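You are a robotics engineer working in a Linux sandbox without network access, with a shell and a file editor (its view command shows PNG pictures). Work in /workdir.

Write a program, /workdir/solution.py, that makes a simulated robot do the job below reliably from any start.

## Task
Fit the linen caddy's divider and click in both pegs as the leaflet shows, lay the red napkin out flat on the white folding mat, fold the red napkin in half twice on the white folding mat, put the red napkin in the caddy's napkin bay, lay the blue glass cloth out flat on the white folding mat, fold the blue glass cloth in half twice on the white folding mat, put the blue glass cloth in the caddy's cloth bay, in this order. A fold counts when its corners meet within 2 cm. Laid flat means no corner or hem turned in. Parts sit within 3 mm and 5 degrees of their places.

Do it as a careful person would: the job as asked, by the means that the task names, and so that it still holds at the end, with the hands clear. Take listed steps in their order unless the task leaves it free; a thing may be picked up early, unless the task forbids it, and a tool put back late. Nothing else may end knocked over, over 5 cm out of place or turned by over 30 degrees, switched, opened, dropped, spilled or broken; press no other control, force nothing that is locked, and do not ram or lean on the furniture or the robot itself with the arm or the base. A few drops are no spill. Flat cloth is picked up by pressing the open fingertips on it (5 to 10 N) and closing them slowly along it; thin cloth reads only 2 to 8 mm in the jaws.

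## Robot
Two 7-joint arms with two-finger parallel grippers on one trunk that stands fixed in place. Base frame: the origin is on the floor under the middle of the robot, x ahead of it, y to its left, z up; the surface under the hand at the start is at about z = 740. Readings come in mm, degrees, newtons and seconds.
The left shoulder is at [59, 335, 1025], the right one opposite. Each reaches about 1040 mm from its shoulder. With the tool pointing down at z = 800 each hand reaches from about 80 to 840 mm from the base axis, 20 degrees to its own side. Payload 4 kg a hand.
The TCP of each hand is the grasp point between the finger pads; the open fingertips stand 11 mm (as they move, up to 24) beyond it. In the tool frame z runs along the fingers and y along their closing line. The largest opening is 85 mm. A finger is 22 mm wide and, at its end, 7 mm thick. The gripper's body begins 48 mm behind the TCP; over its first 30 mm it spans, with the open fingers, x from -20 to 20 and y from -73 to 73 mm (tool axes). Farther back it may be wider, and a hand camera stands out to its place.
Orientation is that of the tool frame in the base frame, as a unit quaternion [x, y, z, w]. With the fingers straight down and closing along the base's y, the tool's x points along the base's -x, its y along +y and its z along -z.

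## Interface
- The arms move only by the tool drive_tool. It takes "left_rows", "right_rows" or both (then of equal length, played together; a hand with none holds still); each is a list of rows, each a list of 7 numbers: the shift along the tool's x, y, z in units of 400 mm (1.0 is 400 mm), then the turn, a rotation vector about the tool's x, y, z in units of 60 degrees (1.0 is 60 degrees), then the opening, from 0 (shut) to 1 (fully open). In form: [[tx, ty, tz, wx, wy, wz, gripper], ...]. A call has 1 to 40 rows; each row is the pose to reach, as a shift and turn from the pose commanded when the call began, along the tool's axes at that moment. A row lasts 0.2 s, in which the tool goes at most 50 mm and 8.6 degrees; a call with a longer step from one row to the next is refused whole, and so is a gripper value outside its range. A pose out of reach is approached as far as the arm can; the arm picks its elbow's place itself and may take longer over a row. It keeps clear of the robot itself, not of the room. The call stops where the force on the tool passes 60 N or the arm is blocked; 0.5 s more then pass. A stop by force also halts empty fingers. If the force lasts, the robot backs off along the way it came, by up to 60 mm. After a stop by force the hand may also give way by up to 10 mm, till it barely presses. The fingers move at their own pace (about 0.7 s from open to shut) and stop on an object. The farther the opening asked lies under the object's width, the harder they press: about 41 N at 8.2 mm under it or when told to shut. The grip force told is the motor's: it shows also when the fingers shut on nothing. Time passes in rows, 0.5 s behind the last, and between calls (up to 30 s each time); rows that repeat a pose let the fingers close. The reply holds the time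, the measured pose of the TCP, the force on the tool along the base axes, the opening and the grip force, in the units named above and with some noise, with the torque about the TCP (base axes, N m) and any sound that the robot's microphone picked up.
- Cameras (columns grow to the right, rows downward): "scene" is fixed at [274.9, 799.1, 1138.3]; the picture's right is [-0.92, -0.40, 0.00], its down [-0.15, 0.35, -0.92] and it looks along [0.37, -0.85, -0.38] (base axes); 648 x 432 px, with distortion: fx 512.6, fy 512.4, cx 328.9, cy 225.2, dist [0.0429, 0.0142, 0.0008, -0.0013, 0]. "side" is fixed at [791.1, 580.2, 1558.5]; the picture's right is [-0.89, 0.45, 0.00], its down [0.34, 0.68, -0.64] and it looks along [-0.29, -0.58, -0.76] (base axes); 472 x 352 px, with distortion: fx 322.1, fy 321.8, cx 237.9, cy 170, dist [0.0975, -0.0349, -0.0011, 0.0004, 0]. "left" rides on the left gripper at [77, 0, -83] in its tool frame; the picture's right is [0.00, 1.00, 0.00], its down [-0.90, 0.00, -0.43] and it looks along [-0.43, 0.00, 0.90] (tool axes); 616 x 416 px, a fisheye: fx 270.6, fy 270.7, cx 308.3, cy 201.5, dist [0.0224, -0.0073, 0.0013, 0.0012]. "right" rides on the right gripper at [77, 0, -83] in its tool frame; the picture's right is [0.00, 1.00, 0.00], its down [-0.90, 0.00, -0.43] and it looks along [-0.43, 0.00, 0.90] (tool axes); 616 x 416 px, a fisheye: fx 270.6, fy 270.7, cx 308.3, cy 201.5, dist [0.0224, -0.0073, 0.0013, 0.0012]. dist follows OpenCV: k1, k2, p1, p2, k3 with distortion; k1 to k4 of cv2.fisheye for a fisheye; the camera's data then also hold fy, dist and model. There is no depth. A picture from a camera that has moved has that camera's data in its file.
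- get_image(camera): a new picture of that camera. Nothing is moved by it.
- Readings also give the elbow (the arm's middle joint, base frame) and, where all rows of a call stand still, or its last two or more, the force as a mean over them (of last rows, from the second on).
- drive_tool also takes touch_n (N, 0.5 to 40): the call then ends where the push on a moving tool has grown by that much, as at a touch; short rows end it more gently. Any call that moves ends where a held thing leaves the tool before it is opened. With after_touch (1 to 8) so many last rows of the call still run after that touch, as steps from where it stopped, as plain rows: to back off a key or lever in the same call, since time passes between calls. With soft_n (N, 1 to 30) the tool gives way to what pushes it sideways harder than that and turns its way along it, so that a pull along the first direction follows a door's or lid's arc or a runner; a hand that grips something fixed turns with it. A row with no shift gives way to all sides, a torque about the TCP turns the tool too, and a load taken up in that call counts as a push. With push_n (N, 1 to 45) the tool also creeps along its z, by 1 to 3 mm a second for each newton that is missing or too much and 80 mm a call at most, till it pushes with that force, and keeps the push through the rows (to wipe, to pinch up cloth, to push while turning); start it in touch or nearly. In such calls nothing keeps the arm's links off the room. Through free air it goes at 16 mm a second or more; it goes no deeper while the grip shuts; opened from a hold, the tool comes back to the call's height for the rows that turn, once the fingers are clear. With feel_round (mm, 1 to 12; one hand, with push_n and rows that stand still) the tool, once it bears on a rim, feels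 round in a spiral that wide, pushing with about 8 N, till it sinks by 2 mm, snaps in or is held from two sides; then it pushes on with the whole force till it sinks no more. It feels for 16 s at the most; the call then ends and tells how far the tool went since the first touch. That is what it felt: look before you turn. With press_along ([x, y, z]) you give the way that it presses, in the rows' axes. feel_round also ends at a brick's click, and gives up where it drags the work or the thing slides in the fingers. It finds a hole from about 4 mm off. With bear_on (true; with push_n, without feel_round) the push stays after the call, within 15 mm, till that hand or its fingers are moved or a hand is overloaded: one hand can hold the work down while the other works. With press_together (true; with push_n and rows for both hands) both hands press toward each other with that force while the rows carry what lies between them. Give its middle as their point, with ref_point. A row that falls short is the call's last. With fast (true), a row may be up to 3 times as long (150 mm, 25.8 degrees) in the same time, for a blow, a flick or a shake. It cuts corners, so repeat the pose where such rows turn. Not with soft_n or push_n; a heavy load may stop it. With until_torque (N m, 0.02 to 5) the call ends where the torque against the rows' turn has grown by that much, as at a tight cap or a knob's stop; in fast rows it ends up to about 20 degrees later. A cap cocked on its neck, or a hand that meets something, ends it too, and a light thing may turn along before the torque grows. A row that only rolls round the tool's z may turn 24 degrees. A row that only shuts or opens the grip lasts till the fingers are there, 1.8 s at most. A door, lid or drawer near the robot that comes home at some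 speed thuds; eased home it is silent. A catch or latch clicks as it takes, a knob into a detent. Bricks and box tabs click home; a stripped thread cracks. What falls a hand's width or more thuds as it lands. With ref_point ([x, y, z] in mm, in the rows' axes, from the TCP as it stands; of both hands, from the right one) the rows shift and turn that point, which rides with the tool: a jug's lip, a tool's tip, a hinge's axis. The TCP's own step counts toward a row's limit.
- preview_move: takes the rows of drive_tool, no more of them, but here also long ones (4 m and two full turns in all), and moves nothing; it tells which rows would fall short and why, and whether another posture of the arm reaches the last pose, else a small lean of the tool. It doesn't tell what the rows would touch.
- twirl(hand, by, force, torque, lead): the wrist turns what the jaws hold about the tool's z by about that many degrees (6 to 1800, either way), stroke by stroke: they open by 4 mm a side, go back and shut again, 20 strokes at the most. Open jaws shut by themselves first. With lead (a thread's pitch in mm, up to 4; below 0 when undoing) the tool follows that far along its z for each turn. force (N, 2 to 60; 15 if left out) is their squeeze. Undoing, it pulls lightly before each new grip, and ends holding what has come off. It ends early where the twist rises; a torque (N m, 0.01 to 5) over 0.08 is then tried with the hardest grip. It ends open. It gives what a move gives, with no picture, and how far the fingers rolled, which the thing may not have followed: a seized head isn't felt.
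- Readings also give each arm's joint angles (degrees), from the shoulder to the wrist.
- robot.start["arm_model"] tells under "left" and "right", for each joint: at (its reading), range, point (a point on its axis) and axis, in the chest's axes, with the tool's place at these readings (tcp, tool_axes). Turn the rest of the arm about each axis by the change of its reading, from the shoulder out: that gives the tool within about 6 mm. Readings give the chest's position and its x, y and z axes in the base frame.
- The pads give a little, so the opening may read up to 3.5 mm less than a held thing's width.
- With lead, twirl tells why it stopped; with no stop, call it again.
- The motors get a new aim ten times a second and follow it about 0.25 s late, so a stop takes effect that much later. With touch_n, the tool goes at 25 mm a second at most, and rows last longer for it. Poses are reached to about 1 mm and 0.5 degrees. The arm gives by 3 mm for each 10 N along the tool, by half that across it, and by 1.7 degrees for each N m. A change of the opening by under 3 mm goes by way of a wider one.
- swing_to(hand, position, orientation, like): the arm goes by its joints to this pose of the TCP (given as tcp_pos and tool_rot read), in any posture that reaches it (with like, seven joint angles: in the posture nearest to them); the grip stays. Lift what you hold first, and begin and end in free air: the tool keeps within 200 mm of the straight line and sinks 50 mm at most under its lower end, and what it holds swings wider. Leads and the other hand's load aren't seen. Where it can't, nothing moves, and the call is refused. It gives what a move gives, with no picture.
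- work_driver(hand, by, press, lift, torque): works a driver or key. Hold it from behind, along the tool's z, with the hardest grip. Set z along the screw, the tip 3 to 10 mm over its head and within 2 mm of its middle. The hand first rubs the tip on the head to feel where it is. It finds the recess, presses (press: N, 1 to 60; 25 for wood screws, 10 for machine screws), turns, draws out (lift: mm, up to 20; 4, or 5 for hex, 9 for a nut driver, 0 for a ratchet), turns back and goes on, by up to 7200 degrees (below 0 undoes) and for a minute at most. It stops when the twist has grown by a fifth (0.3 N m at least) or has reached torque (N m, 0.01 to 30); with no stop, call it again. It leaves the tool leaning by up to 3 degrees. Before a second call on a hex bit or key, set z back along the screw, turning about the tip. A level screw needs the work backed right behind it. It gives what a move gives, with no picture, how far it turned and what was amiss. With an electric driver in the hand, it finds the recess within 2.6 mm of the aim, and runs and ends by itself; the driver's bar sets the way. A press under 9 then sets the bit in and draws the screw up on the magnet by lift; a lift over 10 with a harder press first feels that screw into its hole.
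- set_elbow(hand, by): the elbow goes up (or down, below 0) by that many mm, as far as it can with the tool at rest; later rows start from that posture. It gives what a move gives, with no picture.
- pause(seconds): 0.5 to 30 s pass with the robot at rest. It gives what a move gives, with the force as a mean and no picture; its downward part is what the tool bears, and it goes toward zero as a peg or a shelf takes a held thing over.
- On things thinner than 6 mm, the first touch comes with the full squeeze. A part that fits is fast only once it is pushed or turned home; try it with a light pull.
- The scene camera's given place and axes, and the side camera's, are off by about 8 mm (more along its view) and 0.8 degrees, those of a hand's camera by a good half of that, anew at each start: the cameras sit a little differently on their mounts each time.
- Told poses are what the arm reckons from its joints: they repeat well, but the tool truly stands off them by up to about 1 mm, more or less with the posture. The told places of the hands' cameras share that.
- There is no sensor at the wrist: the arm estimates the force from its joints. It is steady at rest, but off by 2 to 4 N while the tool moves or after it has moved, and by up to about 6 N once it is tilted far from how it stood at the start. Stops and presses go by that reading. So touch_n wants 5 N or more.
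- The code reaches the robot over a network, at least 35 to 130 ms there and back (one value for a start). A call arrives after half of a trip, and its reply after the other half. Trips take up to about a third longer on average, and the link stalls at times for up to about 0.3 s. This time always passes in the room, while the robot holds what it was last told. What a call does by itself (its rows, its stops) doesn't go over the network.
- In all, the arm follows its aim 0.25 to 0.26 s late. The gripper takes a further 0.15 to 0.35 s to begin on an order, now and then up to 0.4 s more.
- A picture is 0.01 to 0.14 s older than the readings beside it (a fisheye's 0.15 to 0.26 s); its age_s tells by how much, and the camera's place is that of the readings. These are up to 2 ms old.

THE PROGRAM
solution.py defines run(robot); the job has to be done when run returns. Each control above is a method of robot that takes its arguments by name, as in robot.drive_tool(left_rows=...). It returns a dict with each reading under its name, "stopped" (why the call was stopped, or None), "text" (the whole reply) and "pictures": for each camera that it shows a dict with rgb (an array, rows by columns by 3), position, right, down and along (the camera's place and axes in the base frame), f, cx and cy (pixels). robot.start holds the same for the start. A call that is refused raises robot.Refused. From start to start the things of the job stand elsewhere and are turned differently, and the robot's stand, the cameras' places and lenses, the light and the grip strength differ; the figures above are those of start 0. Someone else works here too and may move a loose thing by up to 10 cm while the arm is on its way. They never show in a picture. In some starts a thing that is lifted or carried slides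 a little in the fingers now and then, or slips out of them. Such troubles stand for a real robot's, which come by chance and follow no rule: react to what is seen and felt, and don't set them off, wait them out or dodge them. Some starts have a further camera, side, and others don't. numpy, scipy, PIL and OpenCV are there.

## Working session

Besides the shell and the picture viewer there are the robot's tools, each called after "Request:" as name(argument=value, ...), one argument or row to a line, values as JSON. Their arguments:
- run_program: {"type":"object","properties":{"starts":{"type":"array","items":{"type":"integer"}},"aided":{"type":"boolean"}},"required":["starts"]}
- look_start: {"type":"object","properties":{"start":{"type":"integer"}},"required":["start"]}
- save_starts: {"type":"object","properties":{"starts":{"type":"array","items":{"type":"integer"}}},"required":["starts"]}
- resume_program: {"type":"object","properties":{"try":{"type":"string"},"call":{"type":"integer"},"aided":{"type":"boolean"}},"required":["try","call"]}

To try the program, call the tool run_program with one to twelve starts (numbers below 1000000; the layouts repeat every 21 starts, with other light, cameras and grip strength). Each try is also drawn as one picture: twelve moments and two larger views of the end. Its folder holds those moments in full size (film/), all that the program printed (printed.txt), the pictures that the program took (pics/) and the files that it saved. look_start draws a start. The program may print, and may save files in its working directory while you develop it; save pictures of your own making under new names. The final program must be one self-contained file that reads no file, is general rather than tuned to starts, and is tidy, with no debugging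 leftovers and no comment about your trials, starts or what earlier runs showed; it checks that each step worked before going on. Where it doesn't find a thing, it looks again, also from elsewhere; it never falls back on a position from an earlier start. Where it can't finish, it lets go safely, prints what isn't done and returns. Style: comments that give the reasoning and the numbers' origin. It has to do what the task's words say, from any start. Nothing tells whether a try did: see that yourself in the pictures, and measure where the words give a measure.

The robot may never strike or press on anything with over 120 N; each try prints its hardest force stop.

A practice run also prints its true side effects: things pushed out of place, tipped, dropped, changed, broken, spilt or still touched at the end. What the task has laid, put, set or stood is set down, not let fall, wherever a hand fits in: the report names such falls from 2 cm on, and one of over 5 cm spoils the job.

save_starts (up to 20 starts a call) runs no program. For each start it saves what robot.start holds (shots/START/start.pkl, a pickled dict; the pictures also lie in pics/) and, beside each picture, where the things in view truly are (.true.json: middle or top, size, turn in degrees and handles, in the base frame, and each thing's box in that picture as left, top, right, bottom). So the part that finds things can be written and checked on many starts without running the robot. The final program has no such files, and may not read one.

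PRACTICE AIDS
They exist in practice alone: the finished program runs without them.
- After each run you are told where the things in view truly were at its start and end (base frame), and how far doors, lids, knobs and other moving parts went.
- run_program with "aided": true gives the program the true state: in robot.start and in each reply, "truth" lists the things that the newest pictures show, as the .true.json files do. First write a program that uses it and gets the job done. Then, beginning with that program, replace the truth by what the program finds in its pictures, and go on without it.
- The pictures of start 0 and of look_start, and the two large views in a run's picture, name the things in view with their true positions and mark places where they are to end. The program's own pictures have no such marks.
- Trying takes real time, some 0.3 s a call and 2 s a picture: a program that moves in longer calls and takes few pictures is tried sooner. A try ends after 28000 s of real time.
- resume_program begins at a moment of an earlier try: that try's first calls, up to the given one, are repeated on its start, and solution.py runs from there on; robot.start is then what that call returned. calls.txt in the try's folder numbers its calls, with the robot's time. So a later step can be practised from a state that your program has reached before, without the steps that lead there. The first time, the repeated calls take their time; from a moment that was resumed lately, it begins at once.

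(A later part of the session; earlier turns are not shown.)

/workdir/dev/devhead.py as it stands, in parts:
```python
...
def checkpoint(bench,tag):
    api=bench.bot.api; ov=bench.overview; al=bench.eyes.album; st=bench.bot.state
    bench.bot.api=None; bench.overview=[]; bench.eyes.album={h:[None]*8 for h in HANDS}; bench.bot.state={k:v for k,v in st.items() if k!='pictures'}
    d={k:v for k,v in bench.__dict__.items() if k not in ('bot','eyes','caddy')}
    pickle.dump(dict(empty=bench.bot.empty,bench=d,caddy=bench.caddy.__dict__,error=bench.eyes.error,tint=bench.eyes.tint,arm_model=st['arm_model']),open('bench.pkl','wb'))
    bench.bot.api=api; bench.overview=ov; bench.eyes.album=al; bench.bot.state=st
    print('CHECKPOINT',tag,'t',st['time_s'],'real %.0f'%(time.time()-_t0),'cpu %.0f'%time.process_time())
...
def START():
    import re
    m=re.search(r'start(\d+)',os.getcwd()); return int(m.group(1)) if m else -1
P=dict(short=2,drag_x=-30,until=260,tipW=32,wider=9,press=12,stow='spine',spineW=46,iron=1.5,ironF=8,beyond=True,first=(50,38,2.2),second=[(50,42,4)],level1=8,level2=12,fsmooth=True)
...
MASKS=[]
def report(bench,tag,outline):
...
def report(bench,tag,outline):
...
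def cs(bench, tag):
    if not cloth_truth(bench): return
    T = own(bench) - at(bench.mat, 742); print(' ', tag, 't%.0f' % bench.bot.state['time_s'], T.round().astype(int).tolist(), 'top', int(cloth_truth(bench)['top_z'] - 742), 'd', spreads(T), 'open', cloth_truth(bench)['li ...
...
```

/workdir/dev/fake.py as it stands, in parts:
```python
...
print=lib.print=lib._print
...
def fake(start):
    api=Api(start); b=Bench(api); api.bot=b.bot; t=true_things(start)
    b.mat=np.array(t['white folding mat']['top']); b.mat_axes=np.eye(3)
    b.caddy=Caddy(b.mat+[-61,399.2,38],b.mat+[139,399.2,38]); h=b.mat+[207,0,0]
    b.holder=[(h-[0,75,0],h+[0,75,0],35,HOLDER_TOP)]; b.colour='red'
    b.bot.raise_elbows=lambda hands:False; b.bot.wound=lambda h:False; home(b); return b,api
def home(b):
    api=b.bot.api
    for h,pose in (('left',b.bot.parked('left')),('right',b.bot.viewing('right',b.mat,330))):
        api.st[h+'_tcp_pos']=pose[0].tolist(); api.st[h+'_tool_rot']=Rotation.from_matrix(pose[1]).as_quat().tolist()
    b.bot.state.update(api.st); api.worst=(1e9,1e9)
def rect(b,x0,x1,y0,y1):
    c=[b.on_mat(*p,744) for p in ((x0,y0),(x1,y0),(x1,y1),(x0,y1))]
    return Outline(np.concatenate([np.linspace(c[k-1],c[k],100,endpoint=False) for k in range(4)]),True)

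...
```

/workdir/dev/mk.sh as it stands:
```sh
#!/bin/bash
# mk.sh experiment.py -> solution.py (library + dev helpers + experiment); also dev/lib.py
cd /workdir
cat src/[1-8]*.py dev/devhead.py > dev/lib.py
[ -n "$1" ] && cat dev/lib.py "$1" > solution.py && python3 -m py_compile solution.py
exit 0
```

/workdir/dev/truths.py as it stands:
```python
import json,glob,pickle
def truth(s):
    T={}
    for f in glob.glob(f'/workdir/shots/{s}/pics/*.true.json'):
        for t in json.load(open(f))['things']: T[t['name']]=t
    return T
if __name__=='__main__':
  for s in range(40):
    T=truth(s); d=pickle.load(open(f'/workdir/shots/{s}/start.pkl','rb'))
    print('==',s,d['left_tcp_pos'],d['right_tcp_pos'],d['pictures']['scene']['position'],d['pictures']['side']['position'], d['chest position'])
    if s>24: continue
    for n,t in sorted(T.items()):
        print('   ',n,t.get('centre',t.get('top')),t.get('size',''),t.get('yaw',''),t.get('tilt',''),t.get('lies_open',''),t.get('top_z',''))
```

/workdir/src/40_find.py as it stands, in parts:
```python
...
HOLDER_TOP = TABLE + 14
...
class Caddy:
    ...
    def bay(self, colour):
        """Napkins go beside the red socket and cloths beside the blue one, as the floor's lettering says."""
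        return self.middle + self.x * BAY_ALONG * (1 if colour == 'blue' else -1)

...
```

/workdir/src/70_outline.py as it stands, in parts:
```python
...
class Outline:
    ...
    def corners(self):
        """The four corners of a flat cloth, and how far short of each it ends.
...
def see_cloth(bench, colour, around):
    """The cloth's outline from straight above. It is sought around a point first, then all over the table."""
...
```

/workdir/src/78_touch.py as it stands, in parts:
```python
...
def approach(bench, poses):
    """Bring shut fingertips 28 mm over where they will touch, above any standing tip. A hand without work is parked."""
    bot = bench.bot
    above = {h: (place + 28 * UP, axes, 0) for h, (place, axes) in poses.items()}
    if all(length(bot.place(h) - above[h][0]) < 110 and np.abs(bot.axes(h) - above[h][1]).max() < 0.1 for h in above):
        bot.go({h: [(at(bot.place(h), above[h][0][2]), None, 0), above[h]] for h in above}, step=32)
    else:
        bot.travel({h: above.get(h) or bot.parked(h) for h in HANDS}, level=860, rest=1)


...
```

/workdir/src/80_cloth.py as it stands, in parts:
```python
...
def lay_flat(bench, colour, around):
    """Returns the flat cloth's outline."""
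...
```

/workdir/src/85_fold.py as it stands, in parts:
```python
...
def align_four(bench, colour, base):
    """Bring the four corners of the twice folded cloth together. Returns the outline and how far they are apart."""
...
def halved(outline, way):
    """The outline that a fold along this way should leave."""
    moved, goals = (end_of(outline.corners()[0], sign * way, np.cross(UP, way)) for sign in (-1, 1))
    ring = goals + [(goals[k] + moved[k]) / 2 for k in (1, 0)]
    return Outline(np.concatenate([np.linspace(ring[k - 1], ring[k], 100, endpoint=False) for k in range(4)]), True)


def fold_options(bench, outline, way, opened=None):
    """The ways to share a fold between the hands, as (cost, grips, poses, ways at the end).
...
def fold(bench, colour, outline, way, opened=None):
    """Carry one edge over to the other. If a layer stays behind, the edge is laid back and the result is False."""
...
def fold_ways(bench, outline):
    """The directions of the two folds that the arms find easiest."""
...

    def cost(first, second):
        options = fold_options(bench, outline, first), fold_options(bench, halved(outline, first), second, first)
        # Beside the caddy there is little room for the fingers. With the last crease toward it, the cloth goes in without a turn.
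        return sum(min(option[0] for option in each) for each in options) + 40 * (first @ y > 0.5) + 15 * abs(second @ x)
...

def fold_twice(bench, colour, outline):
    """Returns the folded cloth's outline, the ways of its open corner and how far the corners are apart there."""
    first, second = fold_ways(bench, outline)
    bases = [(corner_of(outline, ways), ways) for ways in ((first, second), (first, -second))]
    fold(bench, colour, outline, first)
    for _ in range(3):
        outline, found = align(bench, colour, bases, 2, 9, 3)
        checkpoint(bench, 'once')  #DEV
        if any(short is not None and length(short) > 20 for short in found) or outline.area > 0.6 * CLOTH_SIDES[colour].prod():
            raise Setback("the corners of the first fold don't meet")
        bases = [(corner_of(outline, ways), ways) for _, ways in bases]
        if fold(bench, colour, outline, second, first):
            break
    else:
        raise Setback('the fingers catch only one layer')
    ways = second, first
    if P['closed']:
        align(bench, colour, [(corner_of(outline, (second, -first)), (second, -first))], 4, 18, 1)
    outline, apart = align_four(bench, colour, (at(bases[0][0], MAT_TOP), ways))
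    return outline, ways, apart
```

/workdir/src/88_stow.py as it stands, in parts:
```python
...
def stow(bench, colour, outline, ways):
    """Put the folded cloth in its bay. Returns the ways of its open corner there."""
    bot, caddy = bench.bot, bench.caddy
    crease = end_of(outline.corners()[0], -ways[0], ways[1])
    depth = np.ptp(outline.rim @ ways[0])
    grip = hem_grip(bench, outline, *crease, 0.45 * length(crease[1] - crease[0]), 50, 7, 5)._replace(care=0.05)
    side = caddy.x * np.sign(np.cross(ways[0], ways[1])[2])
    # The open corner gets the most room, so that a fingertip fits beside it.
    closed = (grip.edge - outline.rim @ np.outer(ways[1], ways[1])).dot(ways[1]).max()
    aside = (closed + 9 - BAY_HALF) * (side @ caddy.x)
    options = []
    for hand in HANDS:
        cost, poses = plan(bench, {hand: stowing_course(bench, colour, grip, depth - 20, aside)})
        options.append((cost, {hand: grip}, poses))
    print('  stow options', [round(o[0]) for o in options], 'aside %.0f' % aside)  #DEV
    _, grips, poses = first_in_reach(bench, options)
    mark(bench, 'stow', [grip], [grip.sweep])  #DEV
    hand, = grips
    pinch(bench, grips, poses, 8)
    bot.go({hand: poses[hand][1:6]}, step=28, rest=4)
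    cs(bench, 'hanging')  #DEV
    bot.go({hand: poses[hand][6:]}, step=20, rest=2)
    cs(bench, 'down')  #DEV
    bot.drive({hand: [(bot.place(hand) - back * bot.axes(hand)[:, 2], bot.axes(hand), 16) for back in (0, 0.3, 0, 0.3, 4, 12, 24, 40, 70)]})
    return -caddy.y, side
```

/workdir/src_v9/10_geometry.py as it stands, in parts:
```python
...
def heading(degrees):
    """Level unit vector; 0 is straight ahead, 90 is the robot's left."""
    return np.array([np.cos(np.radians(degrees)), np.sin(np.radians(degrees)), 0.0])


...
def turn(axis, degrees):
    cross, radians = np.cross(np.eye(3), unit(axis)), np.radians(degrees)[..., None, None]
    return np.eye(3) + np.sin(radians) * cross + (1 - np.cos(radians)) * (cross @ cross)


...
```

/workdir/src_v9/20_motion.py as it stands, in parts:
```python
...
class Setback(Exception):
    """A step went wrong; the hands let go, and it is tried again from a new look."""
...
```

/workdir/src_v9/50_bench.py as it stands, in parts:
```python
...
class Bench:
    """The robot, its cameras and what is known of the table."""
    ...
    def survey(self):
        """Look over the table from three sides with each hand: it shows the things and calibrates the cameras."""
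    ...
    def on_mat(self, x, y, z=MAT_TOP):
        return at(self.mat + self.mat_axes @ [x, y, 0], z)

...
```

```bash
cd /workdir && python3 - <<'E'
import re
s=open('src/88_stow.py').read()
a=s.index("    # The open corner gets the most room"); b=s.index("    options = []")
s=s[:a]+"    aside = (grip.edge - outline.middle) @ ways[1] * (side @ caddy.x)\n"+s[b:]
open('src/88_stow.py','w').write(s)
E
dev/mk.sh; cat > dev/f5.py <<'E'
from fake import *
import time
for n in ('cs','snap','layers','report','checkpoint','joints','felt','moved'): setattr(lib,n,lambda *a,**k:None)
lib.in_jaws=lambda *a:''
lib.cv2.imwrite=lambda *a:None
lib.shown=lambda *a:np.zeros(10)
for s in (13,1,0,5,10,11,16,17):
  for w,h in ((297,297),(275,310),(310,275)):
    b,api=fake(s); b.eyes.look=lambda h:dict(rgb=np.zeros((2,2,3)))
    o=rect(b,-w/2,w/2,-h/2,h/2); t=time.time()
    first,second=fold_ways(b,o); print('START',s,b.mat[:2],(w,h),first[:2],second[:2],'cpu %.1f'%(time.time()-t))
    try:
        fold(b,'red',o,first); o2=halved(o,first); home(b)
        fold(b,'red',o2,second,first); o3=halved(o2,second); home(b)
        print(stow(b,'red' if w==297 else 'blue',o3,(second,first)))
    except Setback as e: print('SETBACK',e)
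E
cd dev && python3 f5.py 2>&1 | grep -v -e pinched -e 'room' -e MOVE -e behind
```

```text
START 13 [ 448. -135.] (297, 297) [-1. -0.] [-0. -1.] cpu 9.7
  fold options [(6.0, 'rl')] -180
  over pitch [-3, -3] lean [-12, 0] 
  fold options [(15.0, 'lr'), (105.0, 'rl')] -90
  over pitch [-3, -3] lean [0, -8] 
  stow options [3, 1] aside -7
(array([-0., -1., -0.]), array([-1., -0., -0.]))
START 13 [ 448. -135.] (275, 310) [-1. -0.] [-0. -1.] cpu 9.7
  fold options [(6.0, 'rl')] -180
  over pitch [-3, -3] lean [-12, 0] 
  fold options [(53.0, 'lr'), (223.0, 'rl')] -90
  over pitch [-3, -3] lean [0, -12] 
  stow options [1, 23] aside -7
(array([-0., -1., -0.]), array([-1., -0., -0.]))
START 13 [ 448. -135.] (310, 275) [-1. -0.] [-0. -1.] cpu 10.1
  fold options [(7.0, 'rl')] -180
  over pitch [-8, -3] lean [4, -4] 
  fold options [(13.0, 'lr'), (77.0, 'rl')] -90
  over pitch [-3, -3] lean [0, -8] 
  stow options [2, 24] aside -8
(array([-0., -1., -0.]), array([-1., -0., -0.]))
START 1 [ 398. -135.] (297, 297) [-1. -0.] [-0. -1.] cpu 10.3
  fold options [(10.0, 'rl')] -180
  over pitch [-13, -3] lean [0, -4] 
  fold options [(24.0, 'lr'), (121.0, 'rl')] -90
  over pitch [-3, -3] lean [4, -12] 
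  stow options [5, 1] aside -7
(array([-0., -1., -0.]), array([-1., -0., -0.]))
START 1 [ 398. -135.] (275, 310) [-0. -1.] [-1. -0.] cpu 10.8
  fold options [(164.0, 'lr'), (26.0, 'rl')] -90
  over pitch [-3, -3] lean [0, -4] 
  fold options [(32.0, 'rl')] -180
  over pitch [-13, -3] lean [0, -12] 
  stow options [1, 14] aside 8
(array([-0., -1., -0.]), array([1., 0., 0.]))
START 1 [ 398. -135.] (310, 275) [-1. -0.] [-0. -1.] cpu 10.5
  fold options [(10.0, 'rl')] -180
  over pitch [-13, -3] lean [0, -4] 
  fold options [(22.0, 'lr'), (81.0, 'rl')] -90
  over pitch [-3, -3] lean [4, -12] 
  stow options [2, 15] aside -8
(array([-0., -1., -0.]), array([-1., -0., -0.]))
START 0 [498. -35.] (297, 297) [-1. -0.] [-0. -1.] cpu 9.9
  fold options [(3.0, 'rl')] -180
  over pitch [-3, -3] lean [0, 0] 
  fold options [(44.0, 'lr'), (28.0, 'rl')] -90
  over pitch [-8, -3] lean [-4, -12] 
  stow options [2, 25] aside -7
(array([-0., -1., -0.]), array([-1., -0., -0.]))
START 0 [498. -35.] (275, 310) [-0. -1.] [-1. -0.] cpu 9.9
  fold options [(33.0, 'lr'), (30.0, 'rl')] -90
  over pitch [-3, -3] lean [0, 0] 
  fold options [(15.0, 'rl')] -180
  over pitch [-3, -3] lean [0, -12] 
  stow options [1, 83] aside 8
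(array([-0., -1., -0.]), array([1., 0., 0.]))
START 0 [498. -35.] (310, 275) [-1. -0.] [-0. -1.] cpu 10.1
  fold options [(3.0, 'rl')] -180
  over pitch [-3, -3] lean [0, 0] 
  fold options [(39.0, 'lr'), (23.0, 'rl')] -90
  over pitch [-8, -3] lean [-4, -8] 
  stow options [2, 75] aside -8
(array([-0., -1., -0.]), array([-1., -0., -0.]))
START 5 [ 548. -185.] (297, 297) [-1. -0.] [-0. -1.] cpu 10.8
  fold options [(32.0, 'rl')] -180
  over pitch [-3, -3] lean [0, 12] 
  fold options [(23.0, 'lr'), (inf, 'rl')] -90
  over pitch [-3, -3] lean [-12, -4] 
  stow options [1, 2] aside -7
(array([-0., -1., -0.]), array([-1., -0., -0.]))
START 5 [ 548. -185.] (275, 310) [-1. -0.] [-0. -1.] cpu 11.0
  fold options [(16.0, 'rl')] -180
  over pitch [-3, -3] lean [0, 8] 
  fold options [(64.0, 'lr'), (inf, 'rl')] -90
  over pitch [-3, -3] lean [-16, 0] 
  stow options [3, 29] aside -7
(array([-0., -1., -0.]), array([-1., -0., -0.]))
START 5 [ 548. -185.] (310, 275) [1. 0.] [-0. -1.] cpu 9.9
  fold options [(38.0, 'lr')] 0
  over pitch [-3, -3] lean [12, 12] 
  fold options [(inf, 'lr'), (29.0, 'rl')] -90
   slack -14 right 5 6 [729. -59. 826.] 0 [ 0. -5.] ['hover:1333', 'travel:432', 'go:382'] [ 24.  81.   0.   2.   4. 100. -23.]
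  over pitch [-3, -2] lean [0, -36] 
  stow options [16, 30] aside 8
(array([-0., -1., -0.]), array([1., 0., 0.]))
START 10 [598. -85.] (297, 297) [-1. -0.] [-0. -1.] cpu 9.2
  fold options [(57.0, 'rl')] -180
  over pitch [-3, -3] lean [0, 16] 
  fold options [(36.0, 'lr'), (149.0, 'rl')] -90
   slack -24 right 5 6 [636.  53. 829.] 0 [-8. -5.] ['hover:1333', 'travel:432', 'go:382'] [ 33.  83.   0.   2.  -0. 109. -34.]
  over pitch [-3, -3] lean [-8, -8] 
  stow options [0, 26] aside -7
(array([-0., -1., -0.]), array([-1., -0., -0.]))
START 10 [598. -85.] (275, 310) [-1. -0.] [-0. -1.] cpu 9.4
  fold options [(29.0, 'rl')] -180
  over pitch [-3, -3] lean [0, 12] 
  fold options [(91.0, 'lr'), (210.0, 'rl')] -90
   slack -50 right 5 6 [642.  59. 830.] -1 [-12.  -5.] ['hover:1333', 'travel:432', 'go:382'] [ 33.  87.   0.   2.  -3. 117. -34.]
   slack -33 right 0 4 [623.  59. 821.] -1 [-12.  -5.] ['first_in_reach:1343', 'hover:1334', 'go:382'] [ 33.  85.   0.   2.  -3. 114. -35.]
  over pitch [-3, -3] lean [-12, -12] 
  stow options [4, 89] aside -7
(array([-0., -1., -0.]), array([-1., -0., -0.]))
START 10 [598. -85.] (310, 275) [1. 0.] [-0. -1.] cpu 10.1
  fold options [(7.0, 'lr')] 0
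  over pitch [-3, -3] lean [12, 0] 
  fold options [(inf, 'lr'), (109.0, 'rl')] -90
   slack -42 right 5 6 [774.  41. 829.] 0 [12. -5.] ['hover:1333', 'travel:432', 'go:382'] [ 31.  86.   0.   2.  10.  94. -29.]
   slack -21 right 0 3 [750.  41. 817.] 0 [12. -5.] ['first_in_reach:1343', 'hover:1334', 'go:382'] [ 32.  84.   0.   2.  10.  90. -31.]
  over pitch [-3, -2] lean [12, -36] 
  stow options [11, 95] aside 8
(array([-0., -1., -0.]), array([1., 0., 0.]))
START 11 [598. -35.] (297, 297) [-1. -0.] [-0. -1.] cpu 10.3
  fold options [(25.0, 'rl')] -180
  over pitch [-3, -3] lean [0, 8] 
  fold options [(118.0, 'lr'), (82.0, 'rl')] -90
  over pitch [-7, -3] lean [-28, 4] 
  stow options [0, 46] aside -7
(array([-0., -1., -0.]), array([-1., -0., -0.]))
START 11 [598. -35.] (275, 310) [-1. -0.] [-0. -1.] cpu 10.3
  fold options [(6.0, 'rl')] -180
  over pitch [-3, -3] lean [0, 4] 
  fold options [(152.0, 'lr'), (112.0, 'rl')] -90
  over pitch [-7, -3] lean [-28, 4] 
  stow options [4, 118] aside -7
(array([-0., -1., -0.]), array([-1., -0., -0.]))
START 11 [598. -35.] (310, 275) [-1. -0.] [-0. -1.] cpu 10.2
  fold options [(53.0, 'rl')] -180
  over pitch [-3, -3] lean [4, 12] 
  fold options [(77.0, 'lr'), (81.0, 'rl')] -90
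   slack -44 right 5 6 [632.  92. 829.] 0 [-8. -5.] ['hover:1333', 'travel:432', 'go:382'] [ 36.  86.   0.   2.  -1. 113. -37.]
   slack -23 right 0 3 [608.  92. 816.] 0 [-8. -5.] ['first_in_reach:1343', 'hover:1334', 'go:382'] [ 37.  84.   0.   2.  -1. 108. -38.]
  over pitch [-3, -3] lean [-8, -8] 
  stow options [4, 118] aside -8
   slack -11 left 8 9 [740. 324. 852.] -1 [-8. -8.] ['<module>:15', 'stow:2129'] [ -3.  79.   0.   2.  -8. 108.   2.]
(array([-0., -1., -0.]), array([-1., -0., -0.]))
START 16 [447.  15.] (297, 297) [-1. -0.] [-0. -1.] cpu 10.5
  fold options [(5.0, 'rl')] -180
  over pitch [-3, -3] lean [-4, -4] 
  fold options [(118.0, 'lr'), (17.0, 'rl')] -90
  over pitch [-3, -3] lean [0, -8] 
  stow options [4, 38] aside -7
(array([-0., -1., -0.]), array([-1., -0., -0.]))
START 16 [447.  15.] (275, 310) [-0. -1.] [-1. -0.] cpu 10.6
  fold options [(21.0, 'lr'), (89.0, 'rl')] -90
  over pitch [-3, -3] lean [0, 0] 
  fold options [(17.0, 'rl')] -180
  over pitch [-3, -3] lean [0, -8] 
  stow options [0, 92] aside 8
(array([-0., -1., -0.]), array([1., 0., 0.]))
START 16 [447.  15.] (310, 275) [-1. -0.] [-0. -1.] cpu 11.2
  fold options [(8.0, 'rl')] -180
  over pitch [-3, -3] lean [0, 4] 
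  fold options [(118.0, 'lr'), (15.0, 'rl')] -90
  over pitch [-3, -3] lean [0, -8] 
  stow options [3, 84] aside -8
(array([-0., -1., -0.]), array([-1., -0., -0.]))
START 17 [ 547. -135.] (297, 297) [-1. -0.] [-0. -1.] cpu 11.2
  fold options [(7.0, 'rl')] -180
  over pitch [-3, -3] lean [0, 4] 
  fold options [(23.0, 'lr'), (163.0, 'rl')] -90
  over pitch [-3, -3] lean [-8, -4] 
  stow options [1, 7] aside -7
(array([-0., -1., -0.]), array([-1., -0., -0.]))
START 17 [ 547. -135.] (275, 310) [-1. -0.] [-0. -1.] cpu 11.2
  fold options [(2.0, 'rl')] -180
  over pitch [-3, -3] lean [0, 0] 
  fold options [(56.0, 'lr'), (197.0, 'rl')] -90
  over pitch [-3, -3] lean [-12, -4] 
  stow options [1, 47] aside -7
(array([-0., -1., -0.]), array([-1., -0., -0.]))
START 17 [ 547. -135.] (310, 275) [-1. -0.] [-0. -1.] cpu 11.1
  fold options [(16.0, 'rl')] -180
  over pitch [-3, -3] lean [0, 8] 
  fold options [(21.0, 'lr'), (132.0, 'rl')] -90
  over pitch [-3, -3] lean [-8, 0] 
  stow options [2, 47] aside -8
(array([-0., -1., -0.]), array([-1., -0., -0.]))
```

```bash
cd /workdir && python3 - <<'E'
s=open('src/85_fold.py').read()
old=s[s.index("    def cost(first, second):"):s.index("def fold_twice")]
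new='''    best = np.inf, (-x, -y)
    for first, second in ((-x, -y), (-y, -x), (x, -y), (-y, x), (y, x)):
        options = fold_options(bench, outline, first), fold_options(bench, halved(outline, first), second, first)
        # Beside the caddy there is little room for the fingers. With the last crease toward it, the cloth goes in without a turn.
        cost = sum(min(option[0] for option in each) for each in options) + 40 * (first @ y > 0.5) + 15 * abs(second @ x)
        if cost < best[0]:
            best = cost, (first, second)
        if cost < 35:
            break
    return best[1]


'''
s=s.replace(old,new); open('src/85_fold.py','w').write(s)
E
cat > dev/e69.py <<'E'
import traceback
def setup(robot):
    bench=Bench(robot); bench.survey()
    allt={x['name']:x for x in list(robot.start['truth'])+list(bench.bot.state['truth'])}
    t=allt.get('parts holder') or allt['caddy divider']; c=np.array(t['centre']); a=heading(t['yaw'])
    if t['name']!='parts holder': c=c-[17,0,0]
    bench.holder=[(c-75*a,c+75*a,35,HOLDER_TOP),(c+[17,0,0]-94*a,c+[17,0,0]+94*a,12,804)]
    MASKS.extend(np.array(x['centre']) for n,x in allt.items() if 'peg' in n)
    return bench
def rest_of(bench, colour, outline):
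    outline, ways, apart = fold_twice(bench, colour, outline); print('APART', apart); cs(bench, 'FOLDED')
    ways = stow(bench, colour, outline, ways); cs(bench, 'free')
    outline = see_cloth(bench, colour, bench.caddy.bay(colour)); report(bench, 'STOWED', outline)
def run(robot):
    bench = setup(robot); k = START() // 21
    colour = 'blue' if k % 2 else 'red'; bench.colour = colour
    if colour == 'blue': P['drag_x'] = 90
    P.update(press2=(12, 19)[k // 2 % 2], second=[((22, 33, 27)[k % 3], 41, 7, 3.3), (18, 42, 8, 3.6)], until=260)
    print(colour, 'press2', P['press2'], P['second'])
    try:
        outline = lay_flat(bench, colour, bench.on_mat(0, -350)); checkpoint(bench, 'flat'); cs(bench, 'FLAT')
        rest_of(bench, colour, outline)
    except Setback as e: print('SETBACK', e)
    except Exception: print(traceback.format_exc())
E
dev/mk.sh dev/e69.py; cat > dev/f6.py <<'E'
from fake import *
import time
for n in ('cs','snap','layers','report','checkpoint','joints','felt','moved','defects'): setattr(lib,n,lambda *a,**k:None)
lib.in_jaws=lambda *a:''
lib.cv2.imwrite=lambda *a:None
lib.shown=lambda *a:np.zeros(10)
b,api=fake(13); b.eyes.look=lambda h:dict(rgb=np.zeros((2,2,3)))
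S=[rect(b,-140,150,-145,160)]
def sc(bench,c,a): home(bench); return S[-1]
lib.see_cloth=sc
f0=lib.fold
def fold(bench,c,o,w,opened=None):
    r=f0(bench,c,o,w,opened); S.append(halved(o,w)); return r
lib.fold=fold
rng=np.random.default_rng(1)
s0=lib.shortfalls
def sf(corner,ways,layers,gauge,slack):
    g=s0(corner,ways,layers,gauge,slack); q=next(g); yield q; q=g.send(0); n=0
    while True:
        yield q; n+=1
        try: q=g.send(9 if n>1 and (rng.random()<0.5 or n%3==0) else 0)
        except StopIteration as e: return e.value
lib.shortfalls=sf
o=lay_flat(b,'red',b.mat)
try: print(fold_twice(b,'red',o)[1:], api.st['time_s'])
except Setback as e: print(e)
print(align_four(b,'red',(S[-1].corners()[0][0],(np.array([-1.,0,0]),np.array([0,-1.,0])))))
E
cd dev && timeout 100 python3 f6.py 2>&1 | tail -50
```

```text
   (unsettled) [np.float64(0.0)]
   (unsettled) [np.float64(0.0)]
   (unsettled) [np.float64(0.0)]
   (unsettled) [np.float64(0.0)]
   (unsettled) [np.float64(0.0)]
  layers 3 over [-0. -0.] short [9.5 2.5]
   share [0]
   share [0]
   (unsettled) [np.float64(0.0)]
   (unsettled) [np.float64(0.0)]
   (unsettled) [np.float64(0.0)]
   (unsettled) [np.float64(0.0)]
   (unsettled) [np.float64(0.0)]
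   (unsettled) [np.float64(0.0)]
   (unsettled) [np.float64(0.0)]
  layers 4 over [-0. -0.] short [ 9.5 16.5]
   share [0]
   share [0]
   (unsettled) [np.float64(0.0)]
   (unsettled) [np.float64(0.0)]
   (unsettled) [np.float64(0.0)]
   (unsettled) [np.float64(0.0)]
   (unsettled) [np.float64(0.0)]
   (unsettled) [np.float64(0.0)]
  layers 4 over [-0. -0.] short [9.5 9.5]
   share [0]
   share [0]
   (unsettled) [np.float64(0.0)]
   (unsettled) [np.float64(0.0)]
   (unsettled) [np.float64(0.0)]
   (unsettled) [np.float64(0.0)]
   (unsettled) [np.float64(0.0)]
  layers 4 over [-0. -0.] short [9.5 2.5]
((array([-0., -1., -0.]), array([-1., -0., -0.])), np.float64(9.82344135219425)) 553.3000000000006
   share [0]
   (unsettled) [np.float64(0.0)]
   (unsettled) [np.float64(0.0)]
   (unsettled) [np.float64(0.0)]
   (unsettled) [np.float64(0.0)]
   (unsettled) [np.float64(0.0)]
   (unsettled) [np.float64(0.0)]
  layers 4 over [  0. 153.] short [9.5 9.5]
   share [0]
   share [0]
   (unsettled) [np.float64(0.0)]
   (unsettled) [np.float64(0.0)]
   (unsettled) [np.float64(0.0)]
   (unsettled) [np.float64(0.0)]
  layers 4 over [  0. 153.] short [2.5 2.5]
(<lib.Outline object at 0x7ff25ac0a250>, np.float64(3.5355339059327378))
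```

```bash
cd /workdir && python3 - <<'E'
s=open('src/78_touch.py').read()
s=s.replace("    bot = bench.bot\n    above = ","    bot = bench.bot\n    if bot.state['time_s'] > P['cap']: raise Setback('dev cap')  #DEV\n    above = ")
open('src/78_touch.py','w').write(s)
print([21*k+l for k,l in zip(range(84,96),[2,3,6,8,13,18,20,3,8,13,20,6])])
E
echo "P.update(cap=500)" >> dev/devhead.py; dev/mk.sh dev/e69.py
```

```text
[1766, 1788, 1812, 1835, 1861, 1887, 1910, 1914, 1940, 1966, 1994, 2001]
```

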